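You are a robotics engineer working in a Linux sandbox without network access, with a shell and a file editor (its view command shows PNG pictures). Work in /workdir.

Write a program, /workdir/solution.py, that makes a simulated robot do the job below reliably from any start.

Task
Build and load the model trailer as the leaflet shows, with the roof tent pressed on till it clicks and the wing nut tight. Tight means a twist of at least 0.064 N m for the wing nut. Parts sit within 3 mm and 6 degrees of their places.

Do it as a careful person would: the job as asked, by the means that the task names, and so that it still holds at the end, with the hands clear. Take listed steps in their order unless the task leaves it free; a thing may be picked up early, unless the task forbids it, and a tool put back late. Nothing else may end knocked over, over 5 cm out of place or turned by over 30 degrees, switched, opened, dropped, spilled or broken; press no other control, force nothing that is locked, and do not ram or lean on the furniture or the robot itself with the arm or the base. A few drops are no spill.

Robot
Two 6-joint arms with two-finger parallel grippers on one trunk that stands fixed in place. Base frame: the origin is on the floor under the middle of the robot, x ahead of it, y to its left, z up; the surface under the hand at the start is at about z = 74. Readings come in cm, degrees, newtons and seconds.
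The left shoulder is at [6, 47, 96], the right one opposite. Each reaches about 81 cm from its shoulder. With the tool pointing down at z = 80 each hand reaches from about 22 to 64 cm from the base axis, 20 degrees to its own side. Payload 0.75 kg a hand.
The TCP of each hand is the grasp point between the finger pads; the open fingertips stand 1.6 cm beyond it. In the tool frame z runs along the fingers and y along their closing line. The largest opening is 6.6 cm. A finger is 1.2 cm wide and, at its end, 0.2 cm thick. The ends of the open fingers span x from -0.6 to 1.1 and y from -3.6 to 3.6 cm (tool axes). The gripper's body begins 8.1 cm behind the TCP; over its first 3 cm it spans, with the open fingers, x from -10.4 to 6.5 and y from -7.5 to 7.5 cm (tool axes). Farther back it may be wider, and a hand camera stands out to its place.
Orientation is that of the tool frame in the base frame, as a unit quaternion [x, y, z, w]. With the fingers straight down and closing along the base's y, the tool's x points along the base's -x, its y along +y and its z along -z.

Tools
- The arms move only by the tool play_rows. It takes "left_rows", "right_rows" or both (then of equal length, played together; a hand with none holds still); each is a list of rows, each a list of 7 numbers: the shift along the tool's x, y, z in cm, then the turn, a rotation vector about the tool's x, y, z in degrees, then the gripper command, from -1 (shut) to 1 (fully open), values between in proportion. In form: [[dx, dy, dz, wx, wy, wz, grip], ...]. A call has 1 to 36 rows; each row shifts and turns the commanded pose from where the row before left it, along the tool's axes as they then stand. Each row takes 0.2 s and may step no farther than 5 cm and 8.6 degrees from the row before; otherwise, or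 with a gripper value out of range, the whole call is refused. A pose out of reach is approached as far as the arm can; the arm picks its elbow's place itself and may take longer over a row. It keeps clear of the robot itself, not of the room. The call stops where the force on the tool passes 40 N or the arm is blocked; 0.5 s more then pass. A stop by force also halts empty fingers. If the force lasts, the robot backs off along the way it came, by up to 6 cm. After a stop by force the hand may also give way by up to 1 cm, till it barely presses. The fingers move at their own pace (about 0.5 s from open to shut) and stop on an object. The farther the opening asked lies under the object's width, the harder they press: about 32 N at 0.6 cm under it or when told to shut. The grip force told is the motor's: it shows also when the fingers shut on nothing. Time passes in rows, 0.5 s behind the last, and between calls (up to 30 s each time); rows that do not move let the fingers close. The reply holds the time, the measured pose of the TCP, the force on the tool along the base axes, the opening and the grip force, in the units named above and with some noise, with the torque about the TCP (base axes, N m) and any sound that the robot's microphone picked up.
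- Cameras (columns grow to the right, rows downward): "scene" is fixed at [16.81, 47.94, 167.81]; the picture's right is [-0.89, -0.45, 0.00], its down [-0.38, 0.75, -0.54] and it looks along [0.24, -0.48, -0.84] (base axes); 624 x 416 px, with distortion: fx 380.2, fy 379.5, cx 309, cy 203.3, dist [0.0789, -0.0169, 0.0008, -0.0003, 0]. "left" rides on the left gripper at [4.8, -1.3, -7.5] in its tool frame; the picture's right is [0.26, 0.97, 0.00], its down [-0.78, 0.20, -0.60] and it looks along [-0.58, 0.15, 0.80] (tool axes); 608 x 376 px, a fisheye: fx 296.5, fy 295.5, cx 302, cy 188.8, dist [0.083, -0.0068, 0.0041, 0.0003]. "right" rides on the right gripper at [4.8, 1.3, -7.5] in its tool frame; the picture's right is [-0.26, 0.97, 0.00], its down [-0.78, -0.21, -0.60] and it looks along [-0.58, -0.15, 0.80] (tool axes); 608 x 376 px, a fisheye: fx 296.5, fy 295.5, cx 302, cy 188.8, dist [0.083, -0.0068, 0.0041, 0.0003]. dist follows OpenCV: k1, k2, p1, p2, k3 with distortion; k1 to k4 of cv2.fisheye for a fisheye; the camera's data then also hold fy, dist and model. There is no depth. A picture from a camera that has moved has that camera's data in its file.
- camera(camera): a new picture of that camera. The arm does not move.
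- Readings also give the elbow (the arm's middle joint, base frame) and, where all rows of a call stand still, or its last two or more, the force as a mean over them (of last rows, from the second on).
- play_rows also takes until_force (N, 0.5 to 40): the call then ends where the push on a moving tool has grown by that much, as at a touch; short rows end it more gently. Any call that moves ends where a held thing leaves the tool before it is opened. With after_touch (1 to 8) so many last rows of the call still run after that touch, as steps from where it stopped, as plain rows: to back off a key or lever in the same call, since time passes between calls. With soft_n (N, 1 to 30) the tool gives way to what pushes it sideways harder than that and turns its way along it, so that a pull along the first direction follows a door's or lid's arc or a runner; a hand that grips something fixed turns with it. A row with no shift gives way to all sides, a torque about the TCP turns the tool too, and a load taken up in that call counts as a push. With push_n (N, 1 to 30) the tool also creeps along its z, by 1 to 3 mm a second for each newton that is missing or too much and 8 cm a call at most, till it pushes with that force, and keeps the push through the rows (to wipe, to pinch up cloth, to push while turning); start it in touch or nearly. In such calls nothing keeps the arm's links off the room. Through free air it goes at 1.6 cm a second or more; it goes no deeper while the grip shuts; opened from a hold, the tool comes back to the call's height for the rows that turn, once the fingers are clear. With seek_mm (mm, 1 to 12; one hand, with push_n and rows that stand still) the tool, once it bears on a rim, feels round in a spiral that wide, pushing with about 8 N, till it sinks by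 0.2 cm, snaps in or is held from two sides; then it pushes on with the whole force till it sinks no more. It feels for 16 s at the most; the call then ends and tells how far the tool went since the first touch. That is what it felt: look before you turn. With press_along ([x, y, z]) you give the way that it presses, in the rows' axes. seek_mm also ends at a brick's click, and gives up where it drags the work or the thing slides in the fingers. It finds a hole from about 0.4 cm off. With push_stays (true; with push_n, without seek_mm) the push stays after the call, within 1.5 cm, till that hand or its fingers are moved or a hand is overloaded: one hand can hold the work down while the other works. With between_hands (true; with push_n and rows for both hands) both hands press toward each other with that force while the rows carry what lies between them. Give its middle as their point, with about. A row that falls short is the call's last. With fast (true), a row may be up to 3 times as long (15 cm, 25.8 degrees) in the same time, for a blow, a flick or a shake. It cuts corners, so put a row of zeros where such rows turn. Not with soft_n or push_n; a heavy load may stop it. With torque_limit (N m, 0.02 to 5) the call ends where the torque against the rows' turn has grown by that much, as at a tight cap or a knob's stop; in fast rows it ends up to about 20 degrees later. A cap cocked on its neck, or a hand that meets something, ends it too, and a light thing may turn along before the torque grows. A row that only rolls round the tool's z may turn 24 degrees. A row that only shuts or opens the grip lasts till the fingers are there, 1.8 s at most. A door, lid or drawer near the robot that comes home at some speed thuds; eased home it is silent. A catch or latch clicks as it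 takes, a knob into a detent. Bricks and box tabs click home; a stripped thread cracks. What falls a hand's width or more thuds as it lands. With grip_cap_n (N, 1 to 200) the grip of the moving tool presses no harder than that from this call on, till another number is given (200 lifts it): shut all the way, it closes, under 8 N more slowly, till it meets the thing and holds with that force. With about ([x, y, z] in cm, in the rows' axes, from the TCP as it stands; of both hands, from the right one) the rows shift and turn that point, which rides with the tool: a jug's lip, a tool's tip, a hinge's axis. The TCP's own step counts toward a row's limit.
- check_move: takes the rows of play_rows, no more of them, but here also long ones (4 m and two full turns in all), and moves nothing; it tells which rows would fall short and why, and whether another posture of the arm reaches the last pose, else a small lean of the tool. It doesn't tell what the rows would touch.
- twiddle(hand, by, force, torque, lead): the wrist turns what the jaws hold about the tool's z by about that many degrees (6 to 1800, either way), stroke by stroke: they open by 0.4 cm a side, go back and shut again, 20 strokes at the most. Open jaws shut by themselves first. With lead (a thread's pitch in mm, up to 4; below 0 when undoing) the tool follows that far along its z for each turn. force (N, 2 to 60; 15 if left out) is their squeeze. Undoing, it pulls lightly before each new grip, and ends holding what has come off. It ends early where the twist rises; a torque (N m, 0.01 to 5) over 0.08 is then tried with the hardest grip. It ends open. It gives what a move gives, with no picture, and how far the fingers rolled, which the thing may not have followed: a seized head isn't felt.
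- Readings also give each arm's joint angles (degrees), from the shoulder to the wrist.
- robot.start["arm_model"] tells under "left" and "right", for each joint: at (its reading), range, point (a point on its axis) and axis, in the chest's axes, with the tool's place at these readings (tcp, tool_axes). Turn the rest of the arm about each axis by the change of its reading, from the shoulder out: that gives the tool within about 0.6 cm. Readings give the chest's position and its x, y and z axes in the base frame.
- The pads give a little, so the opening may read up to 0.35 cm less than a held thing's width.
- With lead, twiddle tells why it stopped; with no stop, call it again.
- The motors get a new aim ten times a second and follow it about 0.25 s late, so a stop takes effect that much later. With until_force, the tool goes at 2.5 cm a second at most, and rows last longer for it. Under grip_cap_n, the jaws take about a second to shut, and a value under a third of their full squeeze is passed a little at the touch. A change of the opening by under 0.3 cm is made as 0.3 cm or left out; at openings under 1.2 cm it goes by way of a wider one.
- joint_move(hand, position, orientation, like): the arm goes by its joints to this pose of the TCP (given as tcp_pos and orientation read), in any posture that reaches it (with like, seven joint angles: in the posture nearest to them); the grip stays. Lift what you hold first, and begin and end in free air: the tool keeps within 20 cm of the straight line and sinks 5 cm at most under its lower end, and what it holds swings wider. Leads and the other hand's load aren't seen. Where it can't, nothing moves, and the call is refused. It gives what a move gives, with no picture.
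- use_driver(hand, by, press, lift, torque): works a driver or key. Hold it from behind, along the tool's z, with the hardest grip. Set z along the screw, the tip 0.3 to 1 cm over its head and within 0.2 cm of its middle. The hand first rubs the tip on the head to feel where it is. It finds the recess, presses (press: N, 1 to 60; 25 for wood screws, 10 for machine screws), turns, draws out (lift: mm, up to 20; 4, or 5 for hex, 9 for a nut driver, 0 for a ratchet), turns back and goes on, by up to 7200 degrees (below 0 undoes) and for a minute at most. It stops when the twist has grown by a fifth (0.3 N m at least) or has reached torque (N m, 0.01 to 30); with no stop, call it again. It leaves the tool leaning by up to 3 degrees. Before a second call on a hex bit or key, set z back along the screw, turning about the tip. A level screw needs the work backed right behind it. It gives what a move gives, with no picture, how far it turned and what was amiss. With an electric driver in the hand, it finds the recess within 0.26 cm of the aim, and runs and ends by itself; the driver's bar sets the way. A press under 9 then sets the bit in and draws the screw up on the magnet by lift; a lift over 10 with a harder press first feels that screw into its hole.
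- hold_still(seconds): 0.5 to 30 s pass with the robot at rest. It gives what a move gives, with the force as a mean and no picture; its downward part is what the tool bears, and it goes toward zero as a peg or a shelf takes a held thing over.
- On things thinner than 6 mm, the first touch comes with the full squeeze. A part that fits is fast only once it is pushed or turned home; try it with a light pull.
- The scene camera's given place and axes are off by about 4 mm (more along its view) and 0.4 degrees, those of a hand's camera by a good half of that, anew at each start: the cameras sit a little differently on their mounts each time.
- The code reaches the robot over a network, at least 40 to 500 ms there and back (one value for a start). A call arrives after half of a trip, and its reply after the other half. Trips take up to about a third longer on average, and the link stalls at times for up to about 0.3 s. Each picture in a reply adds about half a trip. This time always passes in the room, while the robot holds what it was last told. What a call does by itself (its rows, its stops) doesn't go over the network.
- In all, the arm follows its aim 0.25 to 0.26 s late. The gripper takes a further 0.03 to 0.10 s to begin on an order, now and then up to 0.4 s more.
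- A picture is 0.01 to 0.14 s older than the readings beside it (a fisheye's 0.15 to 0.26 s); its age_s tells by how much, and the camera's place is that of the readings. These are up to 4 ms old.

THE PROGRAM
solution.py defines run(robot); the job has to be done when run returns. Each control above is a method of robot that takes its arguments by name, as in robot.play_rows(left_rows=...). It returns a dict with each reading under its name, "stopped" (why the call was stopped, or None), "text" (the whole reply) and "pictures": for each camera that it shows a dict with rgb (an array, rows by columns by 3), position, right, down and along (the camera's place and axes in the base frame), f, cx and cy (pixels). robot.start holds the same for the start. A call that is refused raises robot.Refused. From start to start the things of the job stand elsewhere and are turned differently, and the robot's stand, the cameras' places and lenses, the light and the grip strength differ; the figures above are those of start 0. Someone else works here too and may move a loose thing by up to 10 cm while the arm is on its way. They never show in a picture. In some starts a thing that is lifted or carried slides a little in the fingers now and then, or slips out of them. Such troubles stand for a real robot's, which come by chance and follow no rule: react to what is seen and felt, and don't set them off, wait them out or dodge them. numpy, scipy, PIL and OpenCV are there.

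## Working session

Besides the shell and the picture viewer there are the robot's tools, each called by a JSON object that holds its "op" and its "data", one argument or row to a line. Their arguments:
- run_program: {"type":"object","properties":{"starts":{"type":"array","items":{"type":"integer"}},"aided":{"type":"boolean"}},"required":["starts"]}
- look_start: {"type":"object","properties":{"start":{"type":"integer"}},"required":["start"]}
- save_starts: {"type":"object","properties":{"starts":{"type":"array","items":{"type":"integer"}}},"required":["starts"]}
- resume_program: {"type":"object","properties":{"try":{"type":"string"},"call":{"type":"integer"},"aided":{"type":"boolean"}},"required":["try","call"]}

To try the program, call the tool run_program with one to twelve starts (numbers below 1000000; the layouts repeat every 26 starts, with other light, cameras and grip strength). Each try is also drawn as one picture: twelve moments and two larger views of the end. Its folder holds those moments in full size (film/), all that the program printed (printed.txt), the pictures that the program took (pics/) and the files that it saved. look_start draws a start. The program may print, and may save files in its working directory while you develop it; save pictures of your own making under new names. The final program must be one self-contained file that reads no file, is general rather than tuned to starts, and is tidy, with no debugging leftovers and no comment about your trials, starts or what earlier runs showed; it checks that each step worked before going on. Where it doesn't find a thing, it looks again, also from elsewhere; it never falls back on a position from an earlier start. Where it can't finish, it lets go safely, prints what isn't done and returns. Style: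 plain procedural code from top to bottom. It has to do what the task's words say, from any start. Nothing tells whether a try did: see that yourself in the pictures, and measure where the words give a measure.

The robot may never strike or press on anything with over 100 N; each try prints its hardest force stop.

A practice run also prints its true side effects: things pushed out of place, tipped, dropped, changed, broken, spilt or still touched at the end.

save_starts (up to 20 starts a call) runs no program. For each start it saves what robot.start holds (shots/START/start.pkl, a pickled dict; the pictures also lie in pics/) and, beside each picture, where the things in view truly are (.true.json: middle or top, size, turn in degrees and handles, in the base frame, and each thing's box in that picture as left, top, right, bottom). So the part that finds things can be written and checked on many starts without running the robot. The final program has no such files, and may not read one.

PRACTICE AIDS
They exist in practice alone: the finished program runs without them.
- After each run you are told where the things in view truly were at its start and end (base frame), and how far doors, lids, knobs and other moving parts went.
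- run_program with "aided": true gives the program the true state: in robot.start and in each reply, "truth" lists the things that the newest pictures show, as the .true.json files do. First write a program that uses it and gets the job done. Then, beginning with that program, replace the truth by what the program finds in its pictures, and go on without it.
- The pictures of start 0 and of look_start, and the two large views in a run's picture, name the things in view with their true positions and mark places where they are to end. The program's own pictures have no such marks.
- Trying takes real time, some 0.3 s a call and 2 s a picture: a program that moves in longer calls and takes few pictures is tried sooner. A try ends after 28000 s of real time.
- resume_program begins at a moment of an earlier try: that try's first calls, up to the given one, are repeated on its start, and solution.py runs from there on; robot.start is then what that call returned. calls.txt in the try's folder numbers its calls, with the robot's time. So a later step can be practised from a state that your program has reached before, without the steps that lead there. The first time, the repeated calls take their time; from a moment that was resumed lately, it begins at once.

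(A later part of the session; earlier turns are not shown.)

```bash
cd /workdir; cat src/30_vision.py src/55_find.py
```

```text
# ---------------------------------------------------------------------------------------------
# Fitting a shape to the edges in a picture.
# ---------------------------------------------------------------------------------------------


def make_view(picture, camera):
    """A picture with its gradients; camera is where it was taken from."""
    tone = np.sqrt((picture["rgb"].astype(np.float32) + 4) / 259)
    tone = cv2.GaussianBlur(tone, (0, 0), 0.6)
    gx, gy = cv2.Scharr(tone, -1, 1, 0) / 32, cv2.Scharr(tone, -1, 0, 1) / 32
    noise = float(np.percentile(np.sqrt((gx * gx + gy * gy).sum(2)), 30))
    return {"lens": picture, "camera": camera, "gx": gx, "gy": gy, "floor": max(0.005, 2.2 * noise), "hand": []}


def in_picture(view, pixels, border=3):
    rows, columns = view["lens"]["rgb"].shape[:2]
    return ((pixels > border) & (pixels < np.array([columns, rows]) - 1 - border)).all(-1)


def hidden(points, eye, blockers):
    """Which points can't be seen from eye. Blockers are (shape, pose, margin)."""
    out, ranges = np.zeros(len(points), bool), np.linalg.norm(points - eye, axis=1)[:, None]
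    rays = (points - eye) / ranges
    for shape, pose, margin in blockers:
        middles = carry(pose, shape["middles"]) - eye
        along, radii = rays @ middles.T, shape["radii"] + abs(margin)
        grazed = ((middles**2).sum(1) - along**2 < radii**2) & (along < ranges + radii) & (along > -radii)
        start = (eye - pose[:3, 3]) @ pose[:3, :3]
        for k in np.flatnonzero(grazed.any(0)):
            near, planes = np.flatnonzero(grazed[:, k] & ~out), shape["planes"][k]
            rate = planes[:, :3] @ ((points[near] - eye) @ pose[:3, :3]).T
            rate[np.abs(rate) < 1e-9] = 1e-9
            t = (margin - planes[:, 3] - planes[:, :3] @ start)[:, None] / rate
            out[near] = np.where(rate < 0, t, 0).max(0, initial=0) < np.where(rate > 0, t, 1).min(0, initial=1)
    return out


def visible_edges(view, shape, pose, others=(), border=3):
    """Indices of the shape's edge points that show in the view."""
    eye = carry(inverse(pose), view["camera"][:3, 3])
    facing = np.einsum("nij,nj->ni", shape["normals"], unit(eye - shape["points"]))
    shown = np.where(shape["sharp"], facing.max(1) > 0.05, facing[:, 0] * facing[:, 1] < 0)
    local = carry(inverse(view["camera"]) @ pose, shape["points"])
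    index = np.flatnonzero(shown & (local[:, 2] > 0.5) & in_picture(view, to_pixels(view["lens"], local), border))
    blockers = [(shape, pose, -0.02), *view["hand"], *others]
    return index[~hidden(carry(pose, shape["points"][index]), view["camera"][:3, 3], blockers)]


def project_edges(view, shape, pose, index):
    """Pixels, edge normals and weights of edge points, and how the pixels move with the pose."""
    seen = inverse(view["camera"]) @ pose
    points = shape["points"][index]
    local = carry(seen, points)
    pixels = to_pixels(view["lens"], local)
    slide = np.stack([to_pixels(view["lens"], local + 1e-3 * seen[:3, k]) - pixels for k in range(3)], -1) / 1e-3
    along = np.einsum("nij,nj->ni", slide, shape["steps"][index])
    weights = np.minimum(1, np.linalg.norm(along, axis=1) / 4)
    motion = np.concatenate([slide, np.radians(np.cross(points[:, None], slide))], 2)
    return pixels, unit(along[:, ::-1] * [-1, 1]), weights, motion


def edge_peaks(view, pixels, normals, reach):
    """Offsets along each normal at which the picture has a like-running edge, and their clearness."""
    offsets = np.arange(-reach, reach + 0.1, 0.5)
    tangents = normals[:, ::-1] * [1, -1]
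    gx = gy = 0
    for side in (-1.2, 0, 1.2):
        at = (pixels + side * tangents)[:, None] + offsets[:, None] * normals[:, None]
        at = at.astype(np.float32)
        gx = gx + cv2.remap(view["gx"], at, None, cv2.INTER_CUBIC) / 3
        gy = gy + cv2.remap(view["gy"], at, None, cv2.INTER_CUBIC) / 3
    nx, ny = normals[:, 0, None, None], normals[:, 1, None, None]
    across, along = np.linalg.norm(gx * nx + gy * ny, axis=2), np.linalg.norm(gx * ny - gy * nx, axis=2)
    before, here, after = across[:, :-2], across[:, 1:-1], across[:, 2:]
    clear = np.clip((here - 0.6 * view["floor"]) / (2 * view["floor"]), 0, 1)
    clear *= (here >= before) & (here > after) & (along[:, 1:-1] < 0.5 * here)
    shift = 0.25 * (before - after) / np.minimum(before - 2 * here + after, -1e-9)
    return offsets[1:-1] + np.clip(shift, -0.25, 0.25), clear


def pull_to_peaks(places, clear, at, width):
    """For each edge point, the nearby peak that it is drawn to and how surely it belongs there."""
    pull = clear * np.exp(-0.5 * ((places - at[:, None]) / width) ** 2)
    total = pull.sum(1)
    return (pull * places).sum(1) / (total + 1e-9), total / (total + 0.15)


def best_guess(score, count, rounds):
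    """Searches the unit normal space for the highest score(samples, round)."""
    random = np.random.default_rng(0)
    samples = random.normal(size=(count, 6)) * np.linspace(0, 1.3, count)[:, None] ** 0.5
    for step in range(rounds):
        order = np.argsort(-score(samples, step))
        elite = samples[order[:count // 25]]
        fresh = elite[np.arange(count - len(elite)) % len(elite)]
        fresh = fresh + random.multivariate_normal(np.zeros(6), 0.2 * np.cov(elite.T) + 1e-5 * np.eye(6), len(fresh))
        samples = np.vstack([elite, fresh])
    return samples[0]


def edge_maps(view):
    """For each of eight edge directions, every pixel's distance from such an edge in eighths of a pixel."""
    if "maps" not in view:
        pick = (view["gx"] ** 2 + view["gy"] ** 2).argmax(2)[..., None]
        gx, gy = (np.take_along_axis(view[key], pick, 2)[..., 0] for key in ("gx", "gy"))
        scale = 100 / view["floor"]
        edges = cv2.Canny((gx * scale).astype(np.int16), (gy * scale).astype(np.int16), 70, 130, L2gradient=True) > 0
        angle = np.arctan2(gy, gx)
        masks = [~(edges & (np.abs(np.cos(angle - k * np.pi / 8)) > 0.95)) for k in range(8)]
        view["maps"] = np.array([cv2.convertScaleAbs(cv2.distanceTransform(mask.astype(np.uint8), cv2.DIST_L2, 3), alpha=8)
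                                 for mask in masks])
    return view["maps"]


def nearness(view, pixels, normals, motion, moves, width):
    """For each move of a shape, how near each of its edge points then comes to a like-running edge."""
    maps, moves, motion = edge_maps(view), moves.astype(np.float32), motion.astype(np.float32)
    x, y = ((moves @ motion[:, k].T + (pixels[:, k] + 0.5).astype(np.float32)).astype(np.int32) for k in (0, 1))
    channel = np.round(np.arctan2(normals[:, 1], normals[:, 0]) * 8 / np.pi).astype(np.int32) % 8
    distance = maps.take((y + channel * maps.shape[1]) * maps.shape[2] + x, mode="clip") / np.float32(8 * width)
    return 1 / (1 + distance * distance)


def search_pose(view, shape, pose, doubt, others=()):
    """The pose within doubt (a covariance in the shape's frame) that best meets the picture's edges."""
    index = visible_edges(view, shape, pose, others)
    if len(index) < 10:
        return pose
    index = index[np.random.default_rng(0).permutation(len(index))[:260]]
    pixels, normals, weights, motion = project_edges(view, shape, pose, index)
    root = np.linalg.cholesky(doubt + 1e-10 * np.eye(6))
    motion = motion @ root
    widths = np.geomspace(np.clip(np.sqrt((motion**2).sum(2).mean()) / 3, 1.5, 5), 1.0, 7)

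    def score(samples, step):
        near = nearness(view, pixels, normals, motion, samples, widths[step])
        return near @ weights / weights.sum() - 0.004 * (samples**2).sum(1)

    return pose @ from_twist(root @ best_guess(score, 1250, len(widths)))


def refine_pose(view, shape, pose, guess, doubt, others=()):
    """Settles the pose on the nearest edges. Gives it with the share and number of edge points that
    found an edge, and the information (inverse covariance) that the picture holds about it."""
    prior = np.linalg.inv(doubt + 1e-10 * np.eye(6))
    fit = {"pose": pose, "match": 0.0, "count": 0.0, "info": np.zeros((6, 6)), "slope": np.zeros(6)}
    for widths in ((2.0, 1.6, 1.3, 1.0), (1.0, 0.8, 0.7, 0.7, 0.7)):
        index = visible_edges(view, shape, pose, others)
        if len(index) < 6:
            break
        pixels, normals, weights, motion = project_edges(view, shape, pose, index)
        rows = np.einsum("ni,nij->nj", normals, motion)
        places, clear = edge_peaks(view, pixels, normals, 6)
        strayed, move = to_twist(inverse(guess) @ pose), np.zeros(6)
        for width in widths:
            target, sure = pull_to_peaks(places, clear, rows @ move, width)
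            weighted = rows.T * (weights * sure / (1.6 * width) ** 2)
            move = np.linalg.solve(weighted @ rows + prior, weighted @ target - prior @ strayed)
        pose = pose @ from_twist(move)
        hit = ((np.abs(places - (rows @ move)[:, None]) < 1.0) * np.minimum(1, 3 * clear)).max(1)
        fit = {"pose": pose, "match": hit @ weights / weights.sum(), "count": hit @ weights,
               "info": weighted @ rows, "slope": weighted @ (target - rows @ move)}
    return fit


def fit_pose(view, shape, guess, doubt, others=()):
    """The best of a fit from the guess itself and one from a search around it."""
    fits = [refine_pose(view, shape, pose, guess, doubt, others)
            for pose in (guess, search_pose(view, shape, guess, doubt, others))]
    prior = np.linalg.inv(doubt + 1e-10 * np.eye(6))
    for fit in fits:
        strayed = to_twist(inverse(guess) @ fit["pose"])
        fit["strayed"] = float(np.sqrt(strayed @ prior @ strayed))
        fit["doubt"] = np.linalg.inv(fit["info"] + prior)
    return max(fits, key=lambda fit: fit["match"] - 0.003 * fit["strayed"] ** 2)


# ---------------------------------------------------------------------------------------------
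# Finding things.
# ---------------------------------------------------------------------------------------------
FOUND, SURELY_FOUND, GRID = 0.4, 0.7, 0.3
ROUND = ("bottle", "wheel")
GREY, GREEN = ((0, 0), (0.05, -0.12)), ((-0.04, -0.25), (-0.02, -0.6))
TINTS = {  # the palest and the fullest look of each part's colour, as log(red / green) and log(blue / green)
    "tank": ((-0.2, 0.17), (-0.65, 0.48)), "can": ((0.35, -0.04), (1.2, -0.2)), "chest": ((0.18, -0.7), (0.32, -1.8)),
    "bottle": ((0.42, -0.65), (0.75, -1.35)), "mudguard": GREEN, "side": GREEN, "end": GREEN,
    "cooler": ((0, 0), (0.08, -0.17)), "wheel": GREY, "rack": GREY, "hoop": ((0, 0), (0.2, -0.35)),
    "tent": ((0.08, -0.25), (0.25, -0.7)), "nut": ((0.12, -0.4), (0.5, -1.2))}
LIGHTNESS = {"cooler": (0.15, 9), "wheel": (-9, -0.8), "rack": (-9, -0.8), "nut": (-1.1, 9)}
ON_SIDE, ON_END, UPSIDE_DOWN = turn(0, 90), turn(1, 90), turn(0, 180)
OTHER_RESTS = {"tank": (ON_SIDE, ON_END), "cooler": (ON_SIDE, ON_END, UPSIDE_DOWN), "chest": (ON_SIDE, ON_END),
               "can": (ON_SIDE, ON_END), "bottle": (ON_SIDE,), "mudguard": (ON_SIDE, UPSIDE_DOWN), "side": (ON_SIDE,),
               "end": (ON_SIDE,), "hoop": (ON_SIDE,), "rack": (), "wheel": (ON_SIDE,), "tent": (ON_SIDE, UPSIDE_DOWN),
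               "nut": (ON_SIDE, UPSIDE_DOWN)}


def colours_of(view):
    """For each pixel log(red / green), log(blue / green), and its lightness against the usual one."""
    if "colours" not in view:
        logs = np.log(cv2.blur(view["lens"]["rgb"], (3, 3)) + np.float32(6))
        usual = np.percentile(logs[::4, ::4, 1], 70)
        view["colours"] = np.dstack([logs[..., ::2] - logs[..., 1:2], logs[..., 1] - usual]).astype(np.float32)
    return view["colours"]


def suits(colours, kind):
    """How well colours suit a kind of part, washed out by glare or not."""
    chroma, (pale, full) = colours[..., :2], np.array(TINTS[kind], np.float32)
    share = np.clip((chroma - pale) @ (full - pale) / ((full - pale) @ (full - pale)), 0, 1)
    tint = np.exp(-((chroma - pale - share[..., None] * (full - pale)) ** 2).sum(-1) / (2 * 0.08**2))
    if kind == "nut":
        tint = np.maximum(tint, np.clip(8 * colours[..., 2] - 1.5, 0, 1))
    dark, light = LIGHTNESS.get(kind, (-9, 9))
    return tint * np.clip(1 - 3.5 * np.maximum(dark - colours[..., 2], colours[..., 2] - light), 0.1, 1)


def surface_pixels(view, thing, pose, others):
    """Pixels that the thing would fill."""
    points = thing["skin"][np.random.default_rng(0).permutation(len(thing["skin"]))[:60]]
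    points = carry(pose, 0.9 * points + 0.1 * points.mean(0))
    pixels = to_pixels(view["lens"], carry(inverse(view["camera"]), points))
    return pixels[in_picture(view, pixels) & ~hidden(points, view["camera"][:3, 3], [*view["hand"], *others])]


def rough_poses(view, thing, guesses, radius, keep, others=()):
    """Slides each guess over the table, up to radius each way, and gives those that best meet the picture."""
    found, tint = [], suits(colours_of(view), thing["kind"]) if thing["kind"] in TINTS else None
    for guess in guesses:
        index = visible_edges(view, thing["shape"], guess, others)
        if len(index) < 12:
            continue
        index = index[np.random.default_rng(0).permutation(len(index))[:200]]
        pixels, normals, weights, motion = project_edges(view, thing["shape"], guess, index)
        motion = motion[:, :, :3] @ guess[:2, :3].T
        width = np.clip(np.ptp(pixels, axis=0).max() / 24, 1.2, 3)
        steps = np.arange(-radius, radius + 1e-6, max(radius / 14, 0.85 * width / np.abs(motion).max((1, 2)).mean()))
        shifts = np.stack(np.meshgrid(steps, steps), -1).reshape(-1, 2)
        scores = nearness(view, pixels, normals, motion, shifts, width) @ weights / (weights.sum() + 3)
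        if tint is not None:
            at = (surface_pixels(view, thing, guess, others) + (shifts @ motion.mean(0).T)[:, None]).astype(int)
            scores *= 0.2 + tint.take(at[..., 1] * tint.shape[1] + at[..., 0], mode="clip").sum(1) / (at.shape[1] + 1)
        found.append((scores.max(), frame((*shifts[scores.argmax()], 0)) @ guess))
    best = []
    for score, pose in sorted(found, key=lambda entry: -entry[0]):
        if len(best) < keep and all(np.dot(gap(pose, other), (1, 0.07)) > 1 for _, other in best):
            best.append((score, pose))
    return best


def on_trailer(job):
    return [thing for thing in job["things"] if thing["seat"] is not None]


def move_trailer(job, pose):
    for thing in on_trailer(job):
        thing["pose"] = pose @ thing["seat"]


def loaded_trailer(job):
    return joined([(thing["shape"], thing["seat"]) for thing in on_trailer(job)])


def find_large(view, shape, middle, reach, others):
    """The best fit of a large level shape within reach of a pose, or None."""
    steps = np.arange(-reach, reach + 1, 5)
    guesses = [frame((x, y, 0)) @ middle @ turn(2, yaw) for x in steps for y in steps for yaw in (-6, -2, 2, 6)]
    fits = [fit_pose(view, shape, pose, wrist_doubt(view, pose, 0.6, 2.5) + spread(1, 1, 0.1, 0.1, 0.1, 3), others)
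            for _, pose in rough_poses(view, {"kind": None, "shape": shape}, guesses, 3.5, 3, others)]
< truncated lines 269-306 >
...hing["skin"], axis=0).max()
    board = job["board"]["pose"]
    local = carry(inverse(board), (*spot, 0))[:2]
    beyond = np.abs(local) - BOARD_HALF
    outward = yaw_of(board) + (90 * np.sign(local[1]) if beyond[1] > beyond[0] else 180 * (local[0] < 0))
    tilts = (0, min(18, 70 / size)) if -1.5 < beyond.max() < size / 2 + 1.5 else (0,)
    upright = rest[2, 2] > 0.9
    span = 1 if upright and thing["kind"] in ROUND else 180 if abs(rest[2, 2]) > 0.9 and thing["kind"] != "rack" else 360
    return [rested(job, thing, flat(*spot, 0, outward) @ turn(1, tilt) @ turn(2, yaw) @ rest @ frame(-middle))
            for tilt in tilts for yaw in np.arange(0, span, np.clip(90 / size, 6, 20))]


def table_grid(job):
    """Points over the board and the table round it, about as high as the middles of loose parts."""
    x, y = np.meshgrid(np.arange(-22.5, 34, GRID), np.arange(-54, 54, GRID), indexing="ij")
    return np.stack([x, y, np.full(x.shape, 0.4)], -1)


def grid_edges(view, grid, pixels):
    """How strong an edge shows at each cell's pixel. On the board's rim only edges that cross it count."""
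    gx, gy = view["gx"] / view["floor"], view["gy"] / view["floor"]
    tensor = np.dstack([(gx * gx).sum(2), 2 * (gx * gy).sum(2), (gy * gy).sum(2)])
    tensor = cv2.blur(tensor / np.maximum(40, tensor[..., :1] + tensor[..., 2:]), (3, 3))
    xx, xy, yy = cv2.remap(tensor, pixels, None, cv2.INTER_LINEAR).transpose(2, 0, 1)
    edges, beyond = xx + yy, np.abs(grid[..., :2]) - BOARD_HALF
    for axis in (0, 1):
        x, y = unit(np.gradient(pixels, axis=axis)).transpose(2, 0, 1)
        on_rim = (np.abs(beyond[..., 1 - axis]) < 0.8) & (beyond[..., axis] < 0.8)
        edges = np.where(on_rim, xx * x * x + xy * x * y + yy * y * y, edges)
    return np.clip(1.1 * edges - 0.1, 0, 1).astype(np.float32)


def from_above(job, view):
    """A view's colours and edges on the table's grid, and how well it shows each cell."""
    if "above" not in view:
        grid, back = table_grid(job), inverse(view["camera"])
        free = np.ones(view["gx"].shape[:2], np.uint8)
        for shape, pose, _ in view["hand"]:
            for solid in shape["solids"]:
                local = carry(back @ pose, (solid[:, None] + solid[::2]).reshape(-1, 3) / 2)
                cv2.fillConvexPoly(free, cv2.convexHull(to_pixels(view["lens"], local).astype(np.int32)), 0)
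        local = carry(back @ job["board"]["pose"], grid)
        pixels, ranges = to_pixels(view["lens"], local).astype(np.float32), np.linalg.norm(local, axis=2)
        steep = (view["camera"][2, 3] - job["board"]["pose"][2, 3]) / ranges
        free = cv2.remap(cv2.erode(free, np.ones((9, 9), np.uint8)), pixels, None, cv2.INTER_NEAREST)
        view["above"] = (cv2.remap(colours_of(view), pixels, None, cv2.INTER_LINEAR), grid_edges(view, grid, pixels),
                         (free * (local[..., 2] > 1) * steep**3 * 30 / np.maximum(ranges, 20)).astype(np.float32))
    return view["above"]


def spot_scores(job, thing, views):
    """For each cell of the grid, how much the views show of the thing's colour with edges that nothing known explains."""
    grid, back = table_grid(job), inverse(job["board"]["pose"])
    solids = [carry(back @ pose, solid) for shape, pose, _ in blockers(job, thing) for solid in shape["solids"]]
    total, weight = 0, 0.3
    for view in views:
        colours, edges, share = from_above(job, view)
        eye, free = carry(back, view["camera"][:3, 3]), np.ones(share.shape, np.uint8)
        for solid in solids[1:]:
            cast = eye + (solid - eye) * (eye[2] - grid[0, 0, 2]) / np.maximum(eye[2] - solid[:, 2:], 2)
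            cv2.fillConvexPoly(free, cv2.convexHull(((cast - grid[0, 0])[:, 1::-1] / GRID).astype(np.int32)), 0)
        free = cv2.erode(free, np.ones((5, 5), np.uint8)) * (share > 0)
        evidence = suits(colours, thing["kind"]) * np.minimum(1, 4 * cv2.blur(edges * free, (7, 7)))
        total, weight = total + share * free * evidence, weight + share * free
    size = np.ptp(thing["skin"], axis=0).max()
    scores = cv2.GaussianBlur((total / weight).astype(np.float32), (0, 0), min(1.4, 0.25 * size) / GRID)
    length = int(3 * size / GRID)
    return scores - np.maximum(cv2.blur(scores, (length, 1)), cv2.blur(scores, (1, length)))


def likely_spots(job, thing, views):
    """The best spots for a thing. The nut, being much like wood in colour, gets more of them."""
    scores, grid, spots = spot_scores(job, thing, views), carry(job["board"]["pose"], table_grid(job)), []
    least, count = max(0.015, 0.15 * scores.max()), 12 if thing["kind"] == "nut" else 3
    while len(spots) < count and scores.max() > least:
        spots.append(grid[np.unravel_index(scores.argmax(), scores.shape)])
        scores[np.linalg.norm(grid - spots[-1], axis=2) < 3] = 0
    return spots


def agree(job, thing, pose, doubt, views):
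    """Fits a pose to several views in turn. Gives a score of how well they bear it out, and the pose."""
    hits, edges, tints, others = 0, 6, [0.5], blockers(job, thing)
    for view in views:
        slack = wrist_doubt(view, pose, 0.1, 0.25)
        fit = fit_pose(view, thing["shape"], pose, doubt + slack, others)
        if fit["count"] == 0:
            continue
        hits, edges = hits + fit["count"] / (1 + 0.015 * fit["strayed"] ** 2), edges + fit["count"] / fit["match"]
        at = surface_pixels(view, thing, fit["pose"], others).astype(int)
        tints += list(suits(colours_of(view)[at[:, 1], at[:, 0]], thing["kind"]))
        info = np.linalg.inv(np.linalg.inv(fit["info"] / 4 + 1e-4 * np.eye(6)) + slack)
        doubt = np.linalg.inv(np.linalg.inv(doubt) + info)
        pose = pose @ from_twist(doubt @ info @ to_twist(inverse(pose) @ fit["pose"]))
        if hits < 0.4 * (edges - 6):
            break
    return hits / edges * min(1, 0.6 + np.mean(tints)), pose


def best_views(job, thing, point, views, count):
    """The views that show the space round a point best."""
    cloud = point + 1.5 * unit(np.random.default_rng(0).normal(size=(30, 3))) * (1, 1, 0.2)
    scores = []
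    for view in views:
        local = carry(inverse(view["camera"]), cloud)
        shown = in_picture(view, to_pixels(view["lens"], local), 8) & (local[:, 2] > 1)
        shown &= ~hidden(cloud, view["camera"][:3, 3], view["hand"] + blockers(job, thing))
        distance = np.linalg.norm(local[0])
        scores.append(shown.mean() ** 2 * 30 / max(18, distance) * (view["camera"][2, 3] - point[2]) / distance)
    return [views[k] for k in np.argsort(scores)[::-1][:count] if scores[k] > 0.2]


def doubt_about(thing, pose, shift, angle):
    """The doubt about a thing that rests somewhere, given for shifts along the table and turns on it."""
    middle = frame(carry(pose, thing["skin"].mean(0)))
    return spinless(thing, seen_from(pose, middle, spread(shift, shift, 0.6 * shift, 0.7 * angle, 0.7 * angle, angle)))


def spinless(thing, doubt):
    """The doubt, less any turn of a round thing about its own axis."""
    keep = np.diag([1, 1, 1, 1, 1, 0.01 if thing["kind"] in ROUND else 1])
    return keep @ doubt @ keep


def locate(job, thing, views, spots):
    """Searches the views for a loose thing at some spots. Gives a score and its pose, or None for that."""
    best, others, radius = (FOUND, None), blockers(job, thing), 0.6 + 0.35 * np.ptp(thing["skin"], axis=0).max()
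    for rests, count in (([np.eye(4)], len(spots)), (OTHER_RESTS[thing["kind"]], 4)):
        for spot in spots[:count]:
            near = best_views(job, thing, spot, views, 3)
            guesses = [guess for rest in rests for guess in rest_guesses(job, thing, spot[:2], rest)]
            for _, pose in rough_poses(near[0], thing, guesses, radius, 3, others) if near else ():
                pose = rested(job, thing, pose)
                score, pose = agree(job, thing, pose, doubt_about(thing, pose, 0.35, 7), near)
                score -= 0.2 * max(0, abs(rested(job, thing, pose)[2, 3] - pose[2, 3]) - 0.3) + 0.04 * (1 - pose[2, 2])
                trace("   try", thing["name"], pose[2, :3], len(near), score, to_twist(inverse(job["board"]["pose"]) @ pose))
                best = max(best, (score, pose), key=lambda entry: entry[0])
                if score < 0.3:
                    break
            if best[0] > SURELY_FOUND:
                return best
    return best


def comb(job, thing, views, point):
    """Searches all round a point for a thing that has fallen, also on top of other things. Gives a score and its pose."""
    heights, others, found = height_map(job, [thing["name"]])[0], blockers(job, thing), []
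    for x, y in product(range(-10, 11, 4), repeat=2):
        spot = point + (x, y, 0)
        spot[2] -= headroom(heights, spot[None])
        guesses = [laid_on(heights, thing, guess) for rest in (np.eye(4), *OTHER_RESTS[thing["kind"]])
                   for guess in rest_guesses(job, thing, spot[:2], rest)]
        for view in best_views(job, thing, spot, views, 1):
            found += rough_poses(view, thing, guesses, 2.3, 2, others)
    best = (FOUND, None)
    for rough, pose in sorted(found, key=lambda entry: -entry[0])[:14]:
        near = best_views(job, thing, carry(pose, thing["skin"].mean(0)), views, 3)
        for guess in (pose, tipped(heights, thing, pose)):
            score, fitted = agree(job, thing, guess, doubt_about(thing, guess, 0.5, 10), near)
            score -= 0.2 * max(0, min(gap(fitted, laid_on(heights, thing, fitted))[0], gap(fitted, rested(job, thing, fitted))[0]) - 0.3)
            trace("   comb", thing["name"], rough, len(near), score, to_twist(fitted))
            best = max(best, (score, fitted), key=lambda entry: entry[0])
    return best


SURVEY = (  # hand, what to look at, a point on it, distance, and the tool's yaw, lean and bearing of lean
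    ("right", "trailer", (0, 0, 0), 25, 0, 0, 0), ("right", "trailer", (0, -2, 0), 21, -60, 30, 0),
    ("right", "board", (-12, -30, 0), 27, -90, 30, 90), ("right", "trailer", (0, -2, 0), 21, 90, 20, 90),
    ("right", "board", (6, -38, 0), 28, 90, 30, -90), ("right", "board", (-8, -42, 0), 27, 120, 30, -60),
    ("right", "trailer", (0, 0, 0), 21, 160, 25, 0),
    ("left", "trailer", (0, 11, 0), 27, -50, 15, -50), ("left", "trailer", (0, 13, 0), 21, -130, 35, -30),
    ("left", "board", (-12, 40, 0), 27, -120, 30, 60), ("left", "board", (-12, 30, 0), 30, -90, 30, 90),
    ("left", "board", (6, 44, 0), 27, -90, 15, 90), ("left", "board", (-12, 22, 0), 30, 0, 15, 180),
    ("left", "trailer", (0, 14, 0), 21, 40, 30, -70), ("left", "board", (0, 22, 0), 30, 90, 30, -90),
    ("left", "board", (18, 38, 0), 27, 130, 30, -50), ("left", "board", (16, 26, 0), 27, 130, 30, -30))
HOLDERS = {"side 1": (-12.5, -10.05, 1.33, 90), "side 2": (-12.5, 10.95, 1.33, 90), "end 1": (-13, -27.55, 1.33, 90),
           "end 2": (-8, -27.55, 1.33, 90), "hoop 1": (-3, -25.54, 1.33, 90), "hoop 2": (1.8, -25.54, 1.33, 90),
           "rack 1": (10.53, -29.05, 1.08, 0)}
SEARCH_ORDER = ("tank", "chest", "can", "bottle", "mudguard", "wheel", "cooler", "tent", "side", "end", "hoop", "rack", "nut")


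def sightings_in(job, view, shapes, known, slack):
    """Sightings of the trailer and the board: known ones are fitted near their poses, others searched for."""
    out = []
    for name, shape in shapes.items():
        pose = job[name]["pose"]
        others = [(shapes[other], job[other]["pose"], 0.1) for other in known if other != name]
        if name in known:
            doubt = wrist_doubt(view, pose, slack, 2.3 * slack) + spread(slack, slack, 0.05, 0.1, 0.1, slack)
            fit = fit_pose(view, shape, pose, doubt, others)
        else:
            fit = find_large(view, shape, pose, 5, others) if known or name == "trailer" else None
        trace("  sighting", name, *((fit["match"], fit["count"], fit["strayed"], to_twist(inverse(pose) @ fit["pose"])) if fit else ()))
        if fit and fit["match"] > 0.5 and fit["count"] > 60:
            out.append(sighting(view, name, fit))
    return out


def survey(job):
    """Looks over the table with both hands and calibrates the arms by it. Gives the views, or None."""
    board, trailer = job["board"], job["trailer"]
    board["pose"] = find_board(job["robot"].start["pictures"]["scene"], TABLE_HEIGHT + BOARD_THICK)
    trailer["pose"] = raised(board["pose"], DECK_HEIGHT)
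    stock = [(thing["shape"], flat(*HOLDERS[thing["name"]])) for thing in job["things"] if thing["name"] in HOLDERS]
    shapes = {"trailer": trailer["shape"], "board": joined([(board["shape"], np.eye(4)), *stock])}
    views, sightings = [], []
    for hand, name, point, distance, *bearing in SURVEY:
        pose = look_pose(job, hand, carry(job[name]["pose"], point), distance, *bearing, lowest=TABLE_HEIGHT + 16)
        if pose is None or not travel(job, hand, pose):
            continue
        views.append(take_view(job, hand))
        count = sum(view["by"] == hand and seen == "trailer" for view, seen, _, _ in sightings)
        known = {seen for _, seen, _, _ in sightings} if count else set()
        sightings += sightings_in(job, views[-1], shapes, known, 0.7 / max(1, count))
        calibrate(job, sightings)
        trace("survey", hand, [name for other, name, _, _ in sightings if other is views[-1]], job["arms"][hand]["offsets"], to_twist(board["pose"]), to_twist(inverse(board["pose"]) @ trailer["pose"]))
    if len({(view["by"], seen) for view, seen, _, _ in sightings}) < 4:
        return None
    sightings = [found for view in views for found in sightings_in(job, aim_view(job, view), shapes, shapes, 0.12)]
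    calibrate(job, sightings)
    trace("calibrated", len(sightings), *(arm["offsets"] for arm in job["arms"].values()), to_twist(board["pose"]), to_twist(inverse(board["pose"]) @ trailer["pose"]))
    return [aim_view(job, view) for view in views]


def find_parts(job, views):
    """Checks that the holders hold their parts, and searches the views for all other parts."""
    held = [thing for thing in job["things"] if thing["name"] in HOLDERS]
    for part in held:
        part["pose"] = job["board"]["pose"] @ flat(*HOLDERS[part["name"]])
    for part in held:
        near = best_views(job, part, carry(part["pose"], part["skin"].mean(0)), views, 3)
        poses = [part["pose"] @ turn(2, yaw) for yaw in (0, 180)[:1 + (part["kind"] == "rack")]]
        fits = [agree(job, part, pose, doubt_about(part, pose, 0.15, 1.2), near) for pose in poses]
        score, pose = max(fits, key=lambda fit: fit[0])
        trace("holder", part["name"], score, to_twist(inverse(poses[0]) @ pose))
        part["pose"] = pose if score > FOUND else None
    for kind in SEARCH_ORDER:
        for part in job["things"]:
            if part["kind"] == kind and part["pose"] is None:
                score, part["pose"] = locate(job, part, views, likely_spots(job, part, views))
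                trace("found", part["name"], score, part["pose"] is not None and to_twist(part["pose"]))
```

```bash
cd /workdir; sed -n 85,135p src/55_find.py
```

```text
def find_large(view, shape, middle, reach, others):
    """The best fit of a large level shape within reach of a pose, or None."""
    steps = np.arange(-reach, reach + 1, 5)
    guesses = [frame((x, y, 0)) @ middle @ turn(2, yaw) for x in steps for y in steps for yaw in (-6, -2, 2, 6)]
    fits = [fit_pose(view, shape, pose, wrist_doubt(view, pose, 0.6, 2.5) + spread(1, 1, 0.1, 0.1, 0.1, 3), others)
            for _, pose in rough_poses(view, {"kind": None, "shape": shape}, guesses, 3.5, 3, others)]
    trace("  large", [(round(fit["match"], 2), round(fit["count"])) for fit in fits])
    fits = [fit for fit in fits if fit["match"] > 0.55 and fit["count"] > 150]
    return max(fits, key=lambda fit: fit["match"], default=None)


def ground_height(job, points):
    """The height of the board or table under each point."""
    board = job["board"]["pose"]
    on_board = (np.abs(carry(inverse(board), points)[..., :2]) < BOARD_HALF).all(-1)
    return board[2, 3] - BOARD_THICK * ~on_board


def rested(job, thing, pose):
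    """The pose, raised or lowered until the thing touches the board or table."""
    points = carry(pose, thing["skin"])
    return raised(pose, (ground_height(job, points) - points[:, 2]).max())


def laid_on(heights, thing, pose):
    """The pose, raised or lowered until the thing touches a height map."""
    return raised(pose, -headroom(heights, carry(pose, thing["skin"])) - MARGINS[0])


def tipped(heights, thing, pose):
    """The pose in which a thing comes to lie on a height map when it is let go in this one."""
    middle, random = thing["skin"].mean(0), np.random.default_rng(0)
    arms = np.linalg.norm(np.cross(np.eye(3)[:, None], thing["skin"] - middle), axis=2).max(1)
    for _ in range(10):
        turns = [np.eye(4)] + [from_twist(np.r_[0, 0, 0, random.normal(size=3) * 6 / arms * (np.abs(pose[2, :3]) < 0.8)])
                               for _ in range(40)]
        pose = min((laid_on(heights, thing, pose @ frame(middle) @ turned @ frame(-middle)) for turned in turns),
                   key=lambda pose: carry(pose, middle)[2])
    return pose


def rest_guesses(job, thing, spot, rest):
    """Ways in which a thing may lie at a spot on one of its sides, also leaning on the board's edge."""
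    middle, size = thing["skin"].mean(0), np.ptp(thing["skin"], axis=0).max()
    board = job["board"]["pose"]
    local = carry(inverse(board), (*spot, 0))[:2]
    beyond = np.abs(local) - BOARD_HALF
    outward = yaw_of(board) + (90 * np.sign(local[1]) if beyond[1] > beyond[0] else 180 * (local[0] < 0))
    tilts = (0, min(18, 70 / size)) if -1.5 < beyond.max() < size / 2 + 1.5 else (0,)
    upright = rest[2, 2] > 0.9
```

```bash
cd /workdir; cat src/40_arms.py src/45_space.py src/50_sight.py
```

```text
# ---------------------------------------------------------------------------------------------
# The arms. Joint angles are true ones unless they are called "read": true = read + offsets.
# ---------------------------------------------------------------------------------------------
HANDS = ("left", "right")
SHOULDERS = {"left": np.array([6, 47, 96]), "right": np.array([6, -47, 96])}
UPPER_ARM, FOREARM, HAND_LENGTH, ELBOW_BEND = 30.585, 30.0, 19.97, 11.23
JOINT_LIMITS = np.array([(-110, -60, ELBOW_BEND + 14, -110, 12, -168), (110, 67, 160, 110, 120, 168)])
FRICTION_LAG = np.array([0.09, 0.7, 0.27, 0.1, 0.17, 0.1])
LEAST_STEP = np.array([0.04, 0.12, 0.1, 0.1, 0.1, 0.15])
WIDE_OPEN = 6.6


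def other_hand(hand):
    return HANDS[hand == "left"]


def elbow_pose(hand, q):
    return frame(SHOULDERS[hand]) @ turn(2, q[0]) @ turn(1, q[1] + ELBOW_BEND) @ frame((0, 0, UPPER_ARM))


def arm_pose(hand, q):
    """The tool's frame at these joint angles."""
    wrist = elbow_pose(hand, q) @ turn(1, q[2] - ELBOW_BEND) @ frame((0, 0, FOREARM))
    return wrist @ turn(2, q[3]) @ turn(1, q[4]) @ turn(2, q[5]) @ frame((0, 0, HAND_LENGTH))


def arm_joints(hand, poses):
    """Joint angles for one tool frame or many. Out of reach, the elbow comes out straight."""
    wrist = poses[..., :3, 3] - HAND_LENGTH * poses[..., :3, 2] - SHOULDERS[hand]
    waist = np.arctan2(wrist[..., 1], wrist[..., 0])
    bend = np.arccos(np.clip(((wrist**2).sum(-1) - UPPER_ARM**2 - FOREARM**2) / (2 * UPPER_ARM * FOREARM), -1, 1))
    upper = np.arctan2(np.hypot(wrist[..., 0], wrist[..., 1]), wrist[..., 2])
    upper -= np.arctan2(FOREARM * np.sin(bend), UPPER_ARM + FOREARM * np.cos(bend))
    c, s, down, out = np.cos(waist), np.sin(waist), np.cos(upper + bend), np.sin(upper + bend)
    forearm = np.stack([c * down, s * down, -out, -s, c, 0 * c, c * out, s * out, down], -1)
    m = forearm.reshape(*np.shape(c), 3, 3) @ poses[..., :3, :3]
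    joints = [waist, upper, bend, np.arctan2(m[..., 1, 2], m[..., 0, 2]),
              np.arccos(np.clip(m[..., 2, 2], -1, 1)), np.arctan2(m[..., 2, 1], -m[..., 2, 0])]
    return np.degrees(np.stack(joints, -1)) + (0, -ELBOW_BEND, ELBOW_BEND, 0, 0, 0)


def strain(hand, poses):
    """How hard tool frames are for an arm: 0 well inside its ranges, infinite beyond them."""
    joints = arm_joints(hand, poses)
    room = np.minimum(joints - JOINT_LIMITS[0], JOINT_LIMITS[1] - joints) / (10, 10, 30, 40, 20, 20)
    return np.where(room.min(-1) > 0.1, (np.clip(1 - room, 0, 1) ** 2).sum(-1), np.inf)


def read_joints(reply, hand):
    """The joint readings, sharpened by the finer reading of the TCP."""
    mirror = -1 if hand == "left" else 1
    joints = np.delete(reply[hand + "_joint angles"], 2) * (mirror, 1, 1, mirror, 1, mirror)
    here = arm_pose(hand, joints)[:3, 3]
    rates = np.array([arm_pose(hand, joints + step)[:3, 3] - here for step in 0.01 * np.eye(6)]) / 0.01
    return joints + rates @ np.linalg.solve(rates.T @ rates + 0.02 * np.eye(3), reply[hand + "_tcp_pos"] - here)


def new_arm(reply, hand):
    """sense is the way that each joint last ran; bias is where it rests from its target, friction aside."""
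    read = read_joints(reply, hand)
    return {"read": read, "aim": arm_pose(hand, read), "offsets": np.zeros(6), "sense": np.ones(6),
            "bias": np.array([0, 0.4, 0, 0, 0, 0]), "opening": WIDE_OPEN, "width": reply[hand + "_gripper_width"],
            "load": None, "parked": False, "posts": []}


def tool_pose(job, hand):
    arm = job["arms"][hand]
    return arm_pose(hand, arm["read"] + arm["offsets"])


def note_reply(job, reply):
    job["reply"] = reply
    job["snaps"] += "snap" in reply["text"] or "click" in reply["text"]
    for hand, arm in job["arms"].items():
        arm["read"], arm["width"] = read_joints(reply, hand), reply[hand + "_gripper_width"]
        if reply["stopped"]:
            arm["aim"] = arm_pose(hand, arm["read"])
    return not reply["stopped"]


def play(job, hand, aims, **options):
    """Plays rows through these commanded frames. False if a call was stopped."""
    arm, rows, last = job["arms"][hand], [], job["arms"][hand]["aim"]
    grip = float(np.clip(2 * arm["opening"] / WIDE_OPEN - 1, -1, 1))
    for aim in aims:
        distance, angle = gap(last, aim)
        for left in range(int(max(distance / 4.9, angle / 8.5)) + 1, 0, -1):
            step = to_twist(inverse(last) @ aim) / left
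            last = last @ from_twist(step)
            rows.append(([*map(float, step), grip], last))
    for first in range(0, len(rows), 36):
        batch = rows[first:first + 36]
        arm["aim"] = batch[-1][1]
        reply = job["robot"].play_rows(**{hand + "_rows": [row for row, _ in batch]}, **options)
        if not note_reply(job, reply):
            return False
        if "out of reach" in reply["text"]:
            arm["aim"] = arm_pose(hand, arm["read"])
            return False
    return True


def follow(job, hand, path, free=True, **options):
    """Moves through a list of joint angles. Each target leads its joint by as much as friction holds
    that joint back; a move through free air also measures the joints' bias anew."""
    arm = job["arms"][hand]
    at, target, moved, targets = arm["read"], arm_joints(hand, arm["aim"]), np.zeros(6, bool), []
    for joints in path:
        step = joints - arm["offsets"] - at
        going = (np.abs(step) > LEAST_STEP) | (moved & (step * arm["sense"] > 0))
        turned = going & (step * arm["sense"] < 0)
        arm["sense"] = np.where(turned, -arm["sense"], arm["sense"])
        lead = arm["sense"] * FRICTION_LAG - arm["bias"]
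        if turned.any() and not targets:
            targets.append(np.where(turned, at + lead, target))
        at, moved = np.where(going, at + step, at), moved | going
        target = np.where(going, at + lead, target)
        targets.append(target)
    done = play(job, hand, [arm_pose(hand, joints) for joints in targets + targets[-1:]], **options)
    if done and free:
        arm["bias"] = arm["bias"] + moved * 0.65 * np.clip(arm["read"] - at, -1.5, 1.5)
    return done


def line_path(hand, start, goal, step=2.0):
    """Joint angles along the straight way between two tool frames."""
    distance, angle = gap(start, goal)
    count = int(max(distance / step, angle / (2 * step))) + 1
    return list(arm_joints(hand, np.array([blend(start, goal, (k + 1) / count) for k in range(count)])))


def swing_path(hand, start, goal):
    """Joint angles that change evenly between two sets of them, gently at both ends."""
    marks = [arm_pose(hand, start + (goal - start) * share) for share in np.linspace(0, 1, 7)]
    distance, angle = 6 * np.max([gap(a, b) for a, b in zip(marks, marks[1:])], axis=0)
    count = int(max(distance / 4.2, angle / 8)) + 1
    shares = np.r_[0.35, 1:count, count - 0.35, count] / count if count > 1 else (0.5, 1)
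    return [start + (goal - start) * share for share in shares]


def glide(job, hand, pose, step=2.0, **options):
    return follow(job, hand, line_path(hand, tool_pose(job, hand), pose, step), **options)


def settle(job, hand, pose, tolerance=0.08, tries=3):
    """Brings the tool to rest at a pose in free air."""
    for _ in range(tries):
        distance, angle = gap(tool_pose(job, hand), pose)
        if distance < tolerance and angle < 7 * tolerance:
            break
        if not glide(job, hand, pose, 1.0):
            return False
    return True


def set_opening(job, hand, opening, **options):
    job["arms"][hand]["opening"] = opening
    return play(job, hand, [job["arms"][hand]["aim"]] * 2, **options)


# ---------------------------------------------------------------------------------------------
# Free space: a map of how high things stand, against which the hand and its load are checked.
# ---------------------------------------------------------------------------------------------
CELL, MAP_CORNER, MAP_SIZE = 0.1, np.array([10, -75]), (900, 1500)
MARGINS = (0.1, 0.3, 0.6, 1.2, 2.0)
TRUNK = [block(10, 17.5, -75, 75, 70, 85)] + [block(10, 19.3, s * 39, s * 57, 70, 88) for s in SIDES]


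def skin(solids, spacing):
    """Points spread over the surfaces of convex solids."""
    points = []
    for corners in solids:
        for a, b, c in corners[ConvexHull(corners).simplices]:
            n = int(max(np.linalg.norm([b - a, c - a, c - b], axis=1)) / spacing * 1.5) + 1
            i, j = np.nonzero(np.add.outer(np.arange(n + 1), np.arange(n + 1)) <= n)
            points.append(a + np.outer(i, b - a) / n + np.outer(j, c - a) / n)
    points = np.concatenate([*solids, *points])
    return points[np.unique(np.round(points / spacing), axis=0, return_index=True)[1]]


def gripper_model():
    """The fingers and the housing as shapes, and surface points of a finger and of the gripper's body."""
    finger = finger_solids(1)
    tip, root = skin([np.concatenate(finger)], 0.25), skin(finger, 0.6)
    body = [block(-2.2, 2.2, -7.5, 7.5, -10.2, -7.0), block(3.6, 6.5, -3.6, 3.6, -11, -6.8),
            block(-10.4, 6.5, -3.2, 3.2, -15, -9.6), block(-3.5, 3.5, -3.5, 3.5, -24, -9.6)]
    return {"fingers": {side: make_shape(finger_solids(side)) for side in SIDES}, "housing": make_shape(body, spacing=5),
            "finger": np.vstack([tip[tip[:, 2] > -2], root[root[:, 2] < -2]]), "body": skin(body, 1.2)}


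def height_map(job, without=(), bottoms=(0, np.inf)):
    """For each of the margins, the height of the things when they are grown by that margin.
    Only solids count whose bottoms lie between the given heights."""
    heights = np.full(MAP_SIZE, job["board"]["pose"][2, 3] - BOARD_THICK, np.float32)
    solids = [carry(thing["pose"], solid) for thing in job["things"] for solid in thing["shape"]["solids"]
              if thing["pose"] is not None and thing["name"] not in without]
    solids = [solid for solid in TRUNK + solids if bottoms[0] < solid[:, 2].min() < bottoms[1]]
    for solid in sorted(solids, key=lambda solid: solid[:, 2].max()):
        cells = np.round((solid[:, 1::-1] - MAP_CORNER[::-1]) / CELL).astype(np.int32)
        cv2.fillConvexPoly(heights, cv2.convexHull(cells), float(solid[:, 2].max()))
    grown, kernels = [], [cv2.getStructuringElement(kind, (3, 3)) for kind in (cv2.MORPH_CROSS, cv2.MORPH_RECT)]
    for step in range(1, round(MARGINS[-1] / CELL) + 1):
        heights = cv2.dilate(heights, kernels[step % 2])
        if round(step * CELL, 2) in MARGINS:
            grown.append(heights + step * CELL)
    return grown


def headroom(heights, points):
    """How far the lowest of the points lies above a height map."""
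    cells = np.clip(np.round((points[:, :2] - MAP_CORNER) / CELL).astype(int), 0, np.array(MAP_SIZE) - 1)
    return (points[:, 2] - heights[cells[:, 0], cells[:, 1]]).min()


def finger_points(job, *openings):
    finger = job["gripper"]["finger"]
    return np.vstack([(finger + (0, opening / 2, 0)) * (1, side, 1) for side in SIDES for opening in openings])


def clearance(job, space, pose, fingers):
    """0 if the hand at this pose would touch something, up to 3 with ample room."""
    fingers, body = carry(pose, fingers), carry(pose, job["gripper"]["body"])
    level = 0
    while level < 3 and headroom(space[level], fingers) > 0 and headroom(space[level + 2], body) > 0:
        level += 1
    return level


def limb_points(job, hand, joints):
    """Points on an arm from its elbow to its fingertips."""
    tool = arm_pose(hand, joints)
    forearm = np.linspace(backed(tool, HAND_LENGTH)[:3, 3], elbow_pose(hand, joints)[:3, 3], 8)
    gripper = np.vstack([job["gripper"]["body"][::3], finger_points(job, WIDE_OPEN)[::9]])
    return np.vstack([carry(tool, gripper), *(forearm[:, None] + 5 * unit(slab(1, 1, -1, 1)))])


def within_reach(hand, pose):
    """The pose, drawn level toward the shoulder as far as the arm needs it."""
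    wrist = pose[:3, 3] - HAND_LENGTH * pose[:3, 2] - SHOULDERS[hand]
    allowed = np.sqrt(max(59.5**2 - wrist[2] ** 2, 1)) / np.hypot(wrist[0], wrist[1])
    return frame((*wrist[:2] * min(0, allowed - 1), 0)) @ pose


def travel_path(job, hand, goal):
    """Joint angles of the lowest way to a pose that keeps well above everything: up, across, down."""
    arm, start = job["arms"][hand], tool_pose(job, hand)
    load = arm["load"]
    heights = height_map(job, [load["name"]] if load else [])[-1]
    points = [finger_points(job, arm["width"], arm["opening"])[::5], job["gripper"]["body"][::2]]
    points = np.vstack(points + ([carry(arm["hold"], load["skin"])] if load else []))
    ends = []
    for pose in (start, goal):
        rise = max(0.0, -headroom(heights, carry(pose, points)) + 0.3)
        ends.append(within_reach(hand, raised(pose, rise)) if rise else pose)
    for level in min(end[2, 3] for end in ends) + np.arange(0, 30, 2.0):
        up, over = (within_reach(hand, raised(end, level - end[2, 3])) if level > end[2, 3] else end for end in ends)
        across = swing_path(hand, arm_joints(hand, up), arm_joints(hand, over))
        if all(headroom(heights, carry(arm_pose(hand, joints), points)) > -0.3 for joints in across):
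            break
    corners = [(start, ends[0]), (ends[0], up), None, (over, ends[1]), (ends[1], goal)]
    return [joints for pair in corners if pair is None or gap(*pair)[0] > 0.05
            for joints in (line_path(hand, *pair) if pair else across)]


def travel(job, hand, goal):
    """Takes a hand to a pose, after the other one has made way."""
    if not job["arms"][other_hand(hand)]["parked"]:
        park(job, other_hand(hand))
    job["arms"][hand]["parked"] = False
    return follow(job, hand, travel_path(job, hand, goal))


def pointing(yaw, lean=0.0, toward=0.0):
    """The tool pointing down, then leaning toward a bearing. At yaw 0 its camera faces away from the robot."""
    return turn(2, toward) @ turn(1, -lean) @ turn(2, yaw - toward) @ turn(1, 180)


def park(job, hand):
    side = 1 if hand == "left" else -1
    job["arms"][hand]["parked"] = True
    return follow(job, hand, travel_path(job, hand, frame((32, 42 * side, 100)) @ pointing(0)))


# ---------------------------------------------------------------------------------------------
# Looking: pictures from the hands, and the errors of the cameras and joints.
# ---------------------------------------------------------------------------------------------


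def camera_frame(picture):
    axes = np.array([picture["right"], picture["down"], picture["along"]]).T
    return frame(picture["position"], Rotation.from_matrix(axes).as_matrix())


def seen_from(pose, origin, doubt):
    """A doubt given in the frame origin, as a doubt in the frame pose."""
    m = adjoint(inverse(pose) @ origin)
    return m @ doubt @ m.T


def measure_mount(job, hand, picture):
    """Where the camera truly sits on the tool, from how the open fingers show in its picture."""
    arm = job["arms"][hand]
    told = inverse(arm_pose(hand, arm["read"])) @ camera_frame(picture)
    marks = [(line + (0, side * arm["width"] / 2, 0), normal) for side in SIDES for line, normal in finger_model(side)[1]]
    screens = [block(0, 0.1, 0, 0.1, -30, -29)]
    doubt = seen_from(np.eye(4), told, spread(0.17, 0.17, 0.3, 0.17, 0.17, 0.17))
    fit = fit_pose(make_view(picture, told), make_shape([], marks, screens, 0.1), np.eye(4), doubt)
    return inverse(fit["pose"]) @ told if fit["match"] > 0.5 else told


def finger_blockers(job, tool, width, margin):
    return [(job["gripper"]["fingers"][side], tool @ frame((0, side * width / 2, 0)), margin) for side in SIDES]


def holder_blockers(job, hand):
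    tool = tool_pose(job, hand)
    return [(job["gripper"]["housing"], tool, 0), *finger_blockers(job, tool, job["arms"][hand]["width"], 0.3)]


def aim_view(job, view):
    """Sets a hand view's camera and fingers by the present calibration."""
    arm = job["arms"][view["by"]]
    view["tool"] = arm_pose(view["by"], view["read"] + arm["offsets"])
    view["camera"] = view["tool"] @ arm["mount"]
    view["hand"] = finger_blockers(job, view["tool"], view["width"], 0.1)
    return view


def take_view(job, hand):
    arm = job["arms"][hand]
    picture = job["robot"].camera(camera=hand)["pictures"][hand]
    view = aim_view(job, {**make_view(picture, None), "by": hand, "read": arm["read"], "width": arm["width"]})
    view["hand"] += holder_blockers(job, other_hand(hand)) if job["arms"][other_hand(hand)]["load"] else []
    return view


def look_pose(job, hand, point, distance, yaw, lean=0.0, toward=0.0, lowest=0.0):
    """An easy pose near the wished one from which the point shows between the fingertips, or None."""
    mount = job["arms"][hand]["mount"]
    ahead = mount[:3, 3] + unit((-0.38, -0.08 * mount[1, 3], 1)) * distance
    wish = pointing(yaw, lean, toward)
    turns = np.array([pointing(yaw + more, tilt, bearing) for more in (0, -30, 30, -60, 60)
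                      for tilt in range(0, 56, 5) for bearing in range(0, 360, 30)])
    poses = frame(point) @ turns @ frame(-ahead)
    change = np.arccos(np.clip((np.einsum("nij,ij->n", turns, wish) - 2) / 2, -1, 1))
    costs = np.where(poses[:, 2, 3] > lowest, strain(hand, poses) + 2 * change, np.inf)
    space, fingers = height_map(job), finger_points(job, WIDE_OPEN)
    for k in np.argsort(costs)[:60]:
        if costs[k] < np.inf and clearance(job, space, raised(poses[k], -2), fingers) == 3:
            return poses[k]
    return None


def find_board(picture, height):
    """The board's rough pose, from where the scene picture shows wood with plain table round it."""
    cell, corner = 0.5, np.array([0, -80])
    x, y = np.meshgrid(corner[0] + cell * np.arange(220), corner[1] + cell * np.arange(320), indexing="ij")
    local = carry(inverse(camera_frame(picture)), np.stack([x, y, np.full(x.shape, height)], -1))
    ground = cv2.remap(picture["rgb"], to_pixels(picture, local).astype(np.float32), None, cv2.INTER_LINEAR) + 4.0
    warmth, light = np.log(ground[..., 0] / ground[..., 2]), ground.max(2)
    lit = light > 0.45 * np.percentile(light, 95)
    table, wood = np.percentile(warmth[lit], (20, 95))
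    evidence = (np.clip((2 * warmth - table - wood) / (0.5 * (wood - table)), -1, 1) * lit).astype(np.float32)
    best = (-np.inf, None)
    u, v = np.meshgrid(*[cell * np.arange(-100, 101)] * 2, indexing="ij")
    for yaw in np.arange(-40, 40.1, 2):
        c, s = np.cos(np.radians(yaw)), np.sin(np.radians(yaw))
        beyond = np.maximum(np.abs(c * u + s * v) - BOARD_HALF[0], np.abs(c * v - s * u) - BOARD_HALF[1])
        pattern = np.select([beyond < -3, beyond < 0, beyond < 3], [0.3, 1, -1], 0).astype(np.float32)
        scores = cv2.filter2D(evidence, -1, pattern, borderType=cv2.BORDER_CONSTANT)
        at = np.unravel_index(scores.argmax(), scores.shape)
        if scores[at] > best[0]:
            best = (scores[at], flat(x[at], y[at], height, yaw))
    return best[1]


def calibrate(job, sightings):
    """Finds the joint offsets and the poses of the board and trailer that agree best with all sightings."""
    def poses_of(values):
        return {"board": flat(*values[12:16]), "trailer": flat(*values[16:18], values[14] + DECK_HEIGHT, values[18])}

    def misfit(values):
        poses, out = poses_of(values), [values[:12] / np.tile((1, 1, 1, 3, 3, 3), 2), (values[12:] - first[12:]) / 10]
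        for view, name, seen, weight in sightings:
            offsets = values[6:12] if view["by"] == "right" else values[:6]
            camera = arm_pose(view["by"], view["read"] + offsets) @ job["arms"][view["by"]]["mount"]
            miss = weight @ to_twist(inverse(camera @ seen) @ poses[name])
            out.append(miss / (1 + miss @ miss / 40) ** 0.25)
        return np.concatenate([*out, [(values[14] - TABLE_HEIGHT - BOARD_THICK) / 0.3]])

    board, trailer = job["board"]["pose"], job["trailer"]["pose"]
    first = np.r_[(*(job["arms"][hand]["offsets"] for hand in HANDS),
                   board[:3, 3], yaw_of(board), trailer[:2, 3], yaw_of(trailer))]
    values = least_squares(misfit, first, max_nfev=12).x
    job["arms"]["left"]["offsets"], job["arms"]["right"]["offsets"] = values[:6], values[6:12]
    for name, pose in poses_of(values).items():
        job[name]["pose"] = pose


def wrist_doubt(view, pose, shift, angle):
    """The doubt about a thing's pose that comes from the arm which holds the camera."""
    return seen_from(pose, view["tool"] @ frame((0, 0, -HAND_LENGTH / 2)), spread(*[shift] * 3, *[angle] * 3))


def sighting(view, name, fit):
    """A thing's pose as the camera saw it, with the weight that this deserves."""
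    noise = np.linalg.inv(fit["info"] / 6 + 1e-4 * np.eye(6)) + wrist_doubt(view, fit["pose"], 0.07, 0.12)
    return view, name, inverse(view["camera"]) @ fit["pose"], np.linalg.cholesky(np.linalg.inv(noise)).T


def blockers(job, *without):
    """The known things that may hide something."""
    return [(thing["shape"], thing["pose"], 0.1) for thing in job["things"]
            if thing["pose"] is not None and not any(thing is other for other in without)]
```

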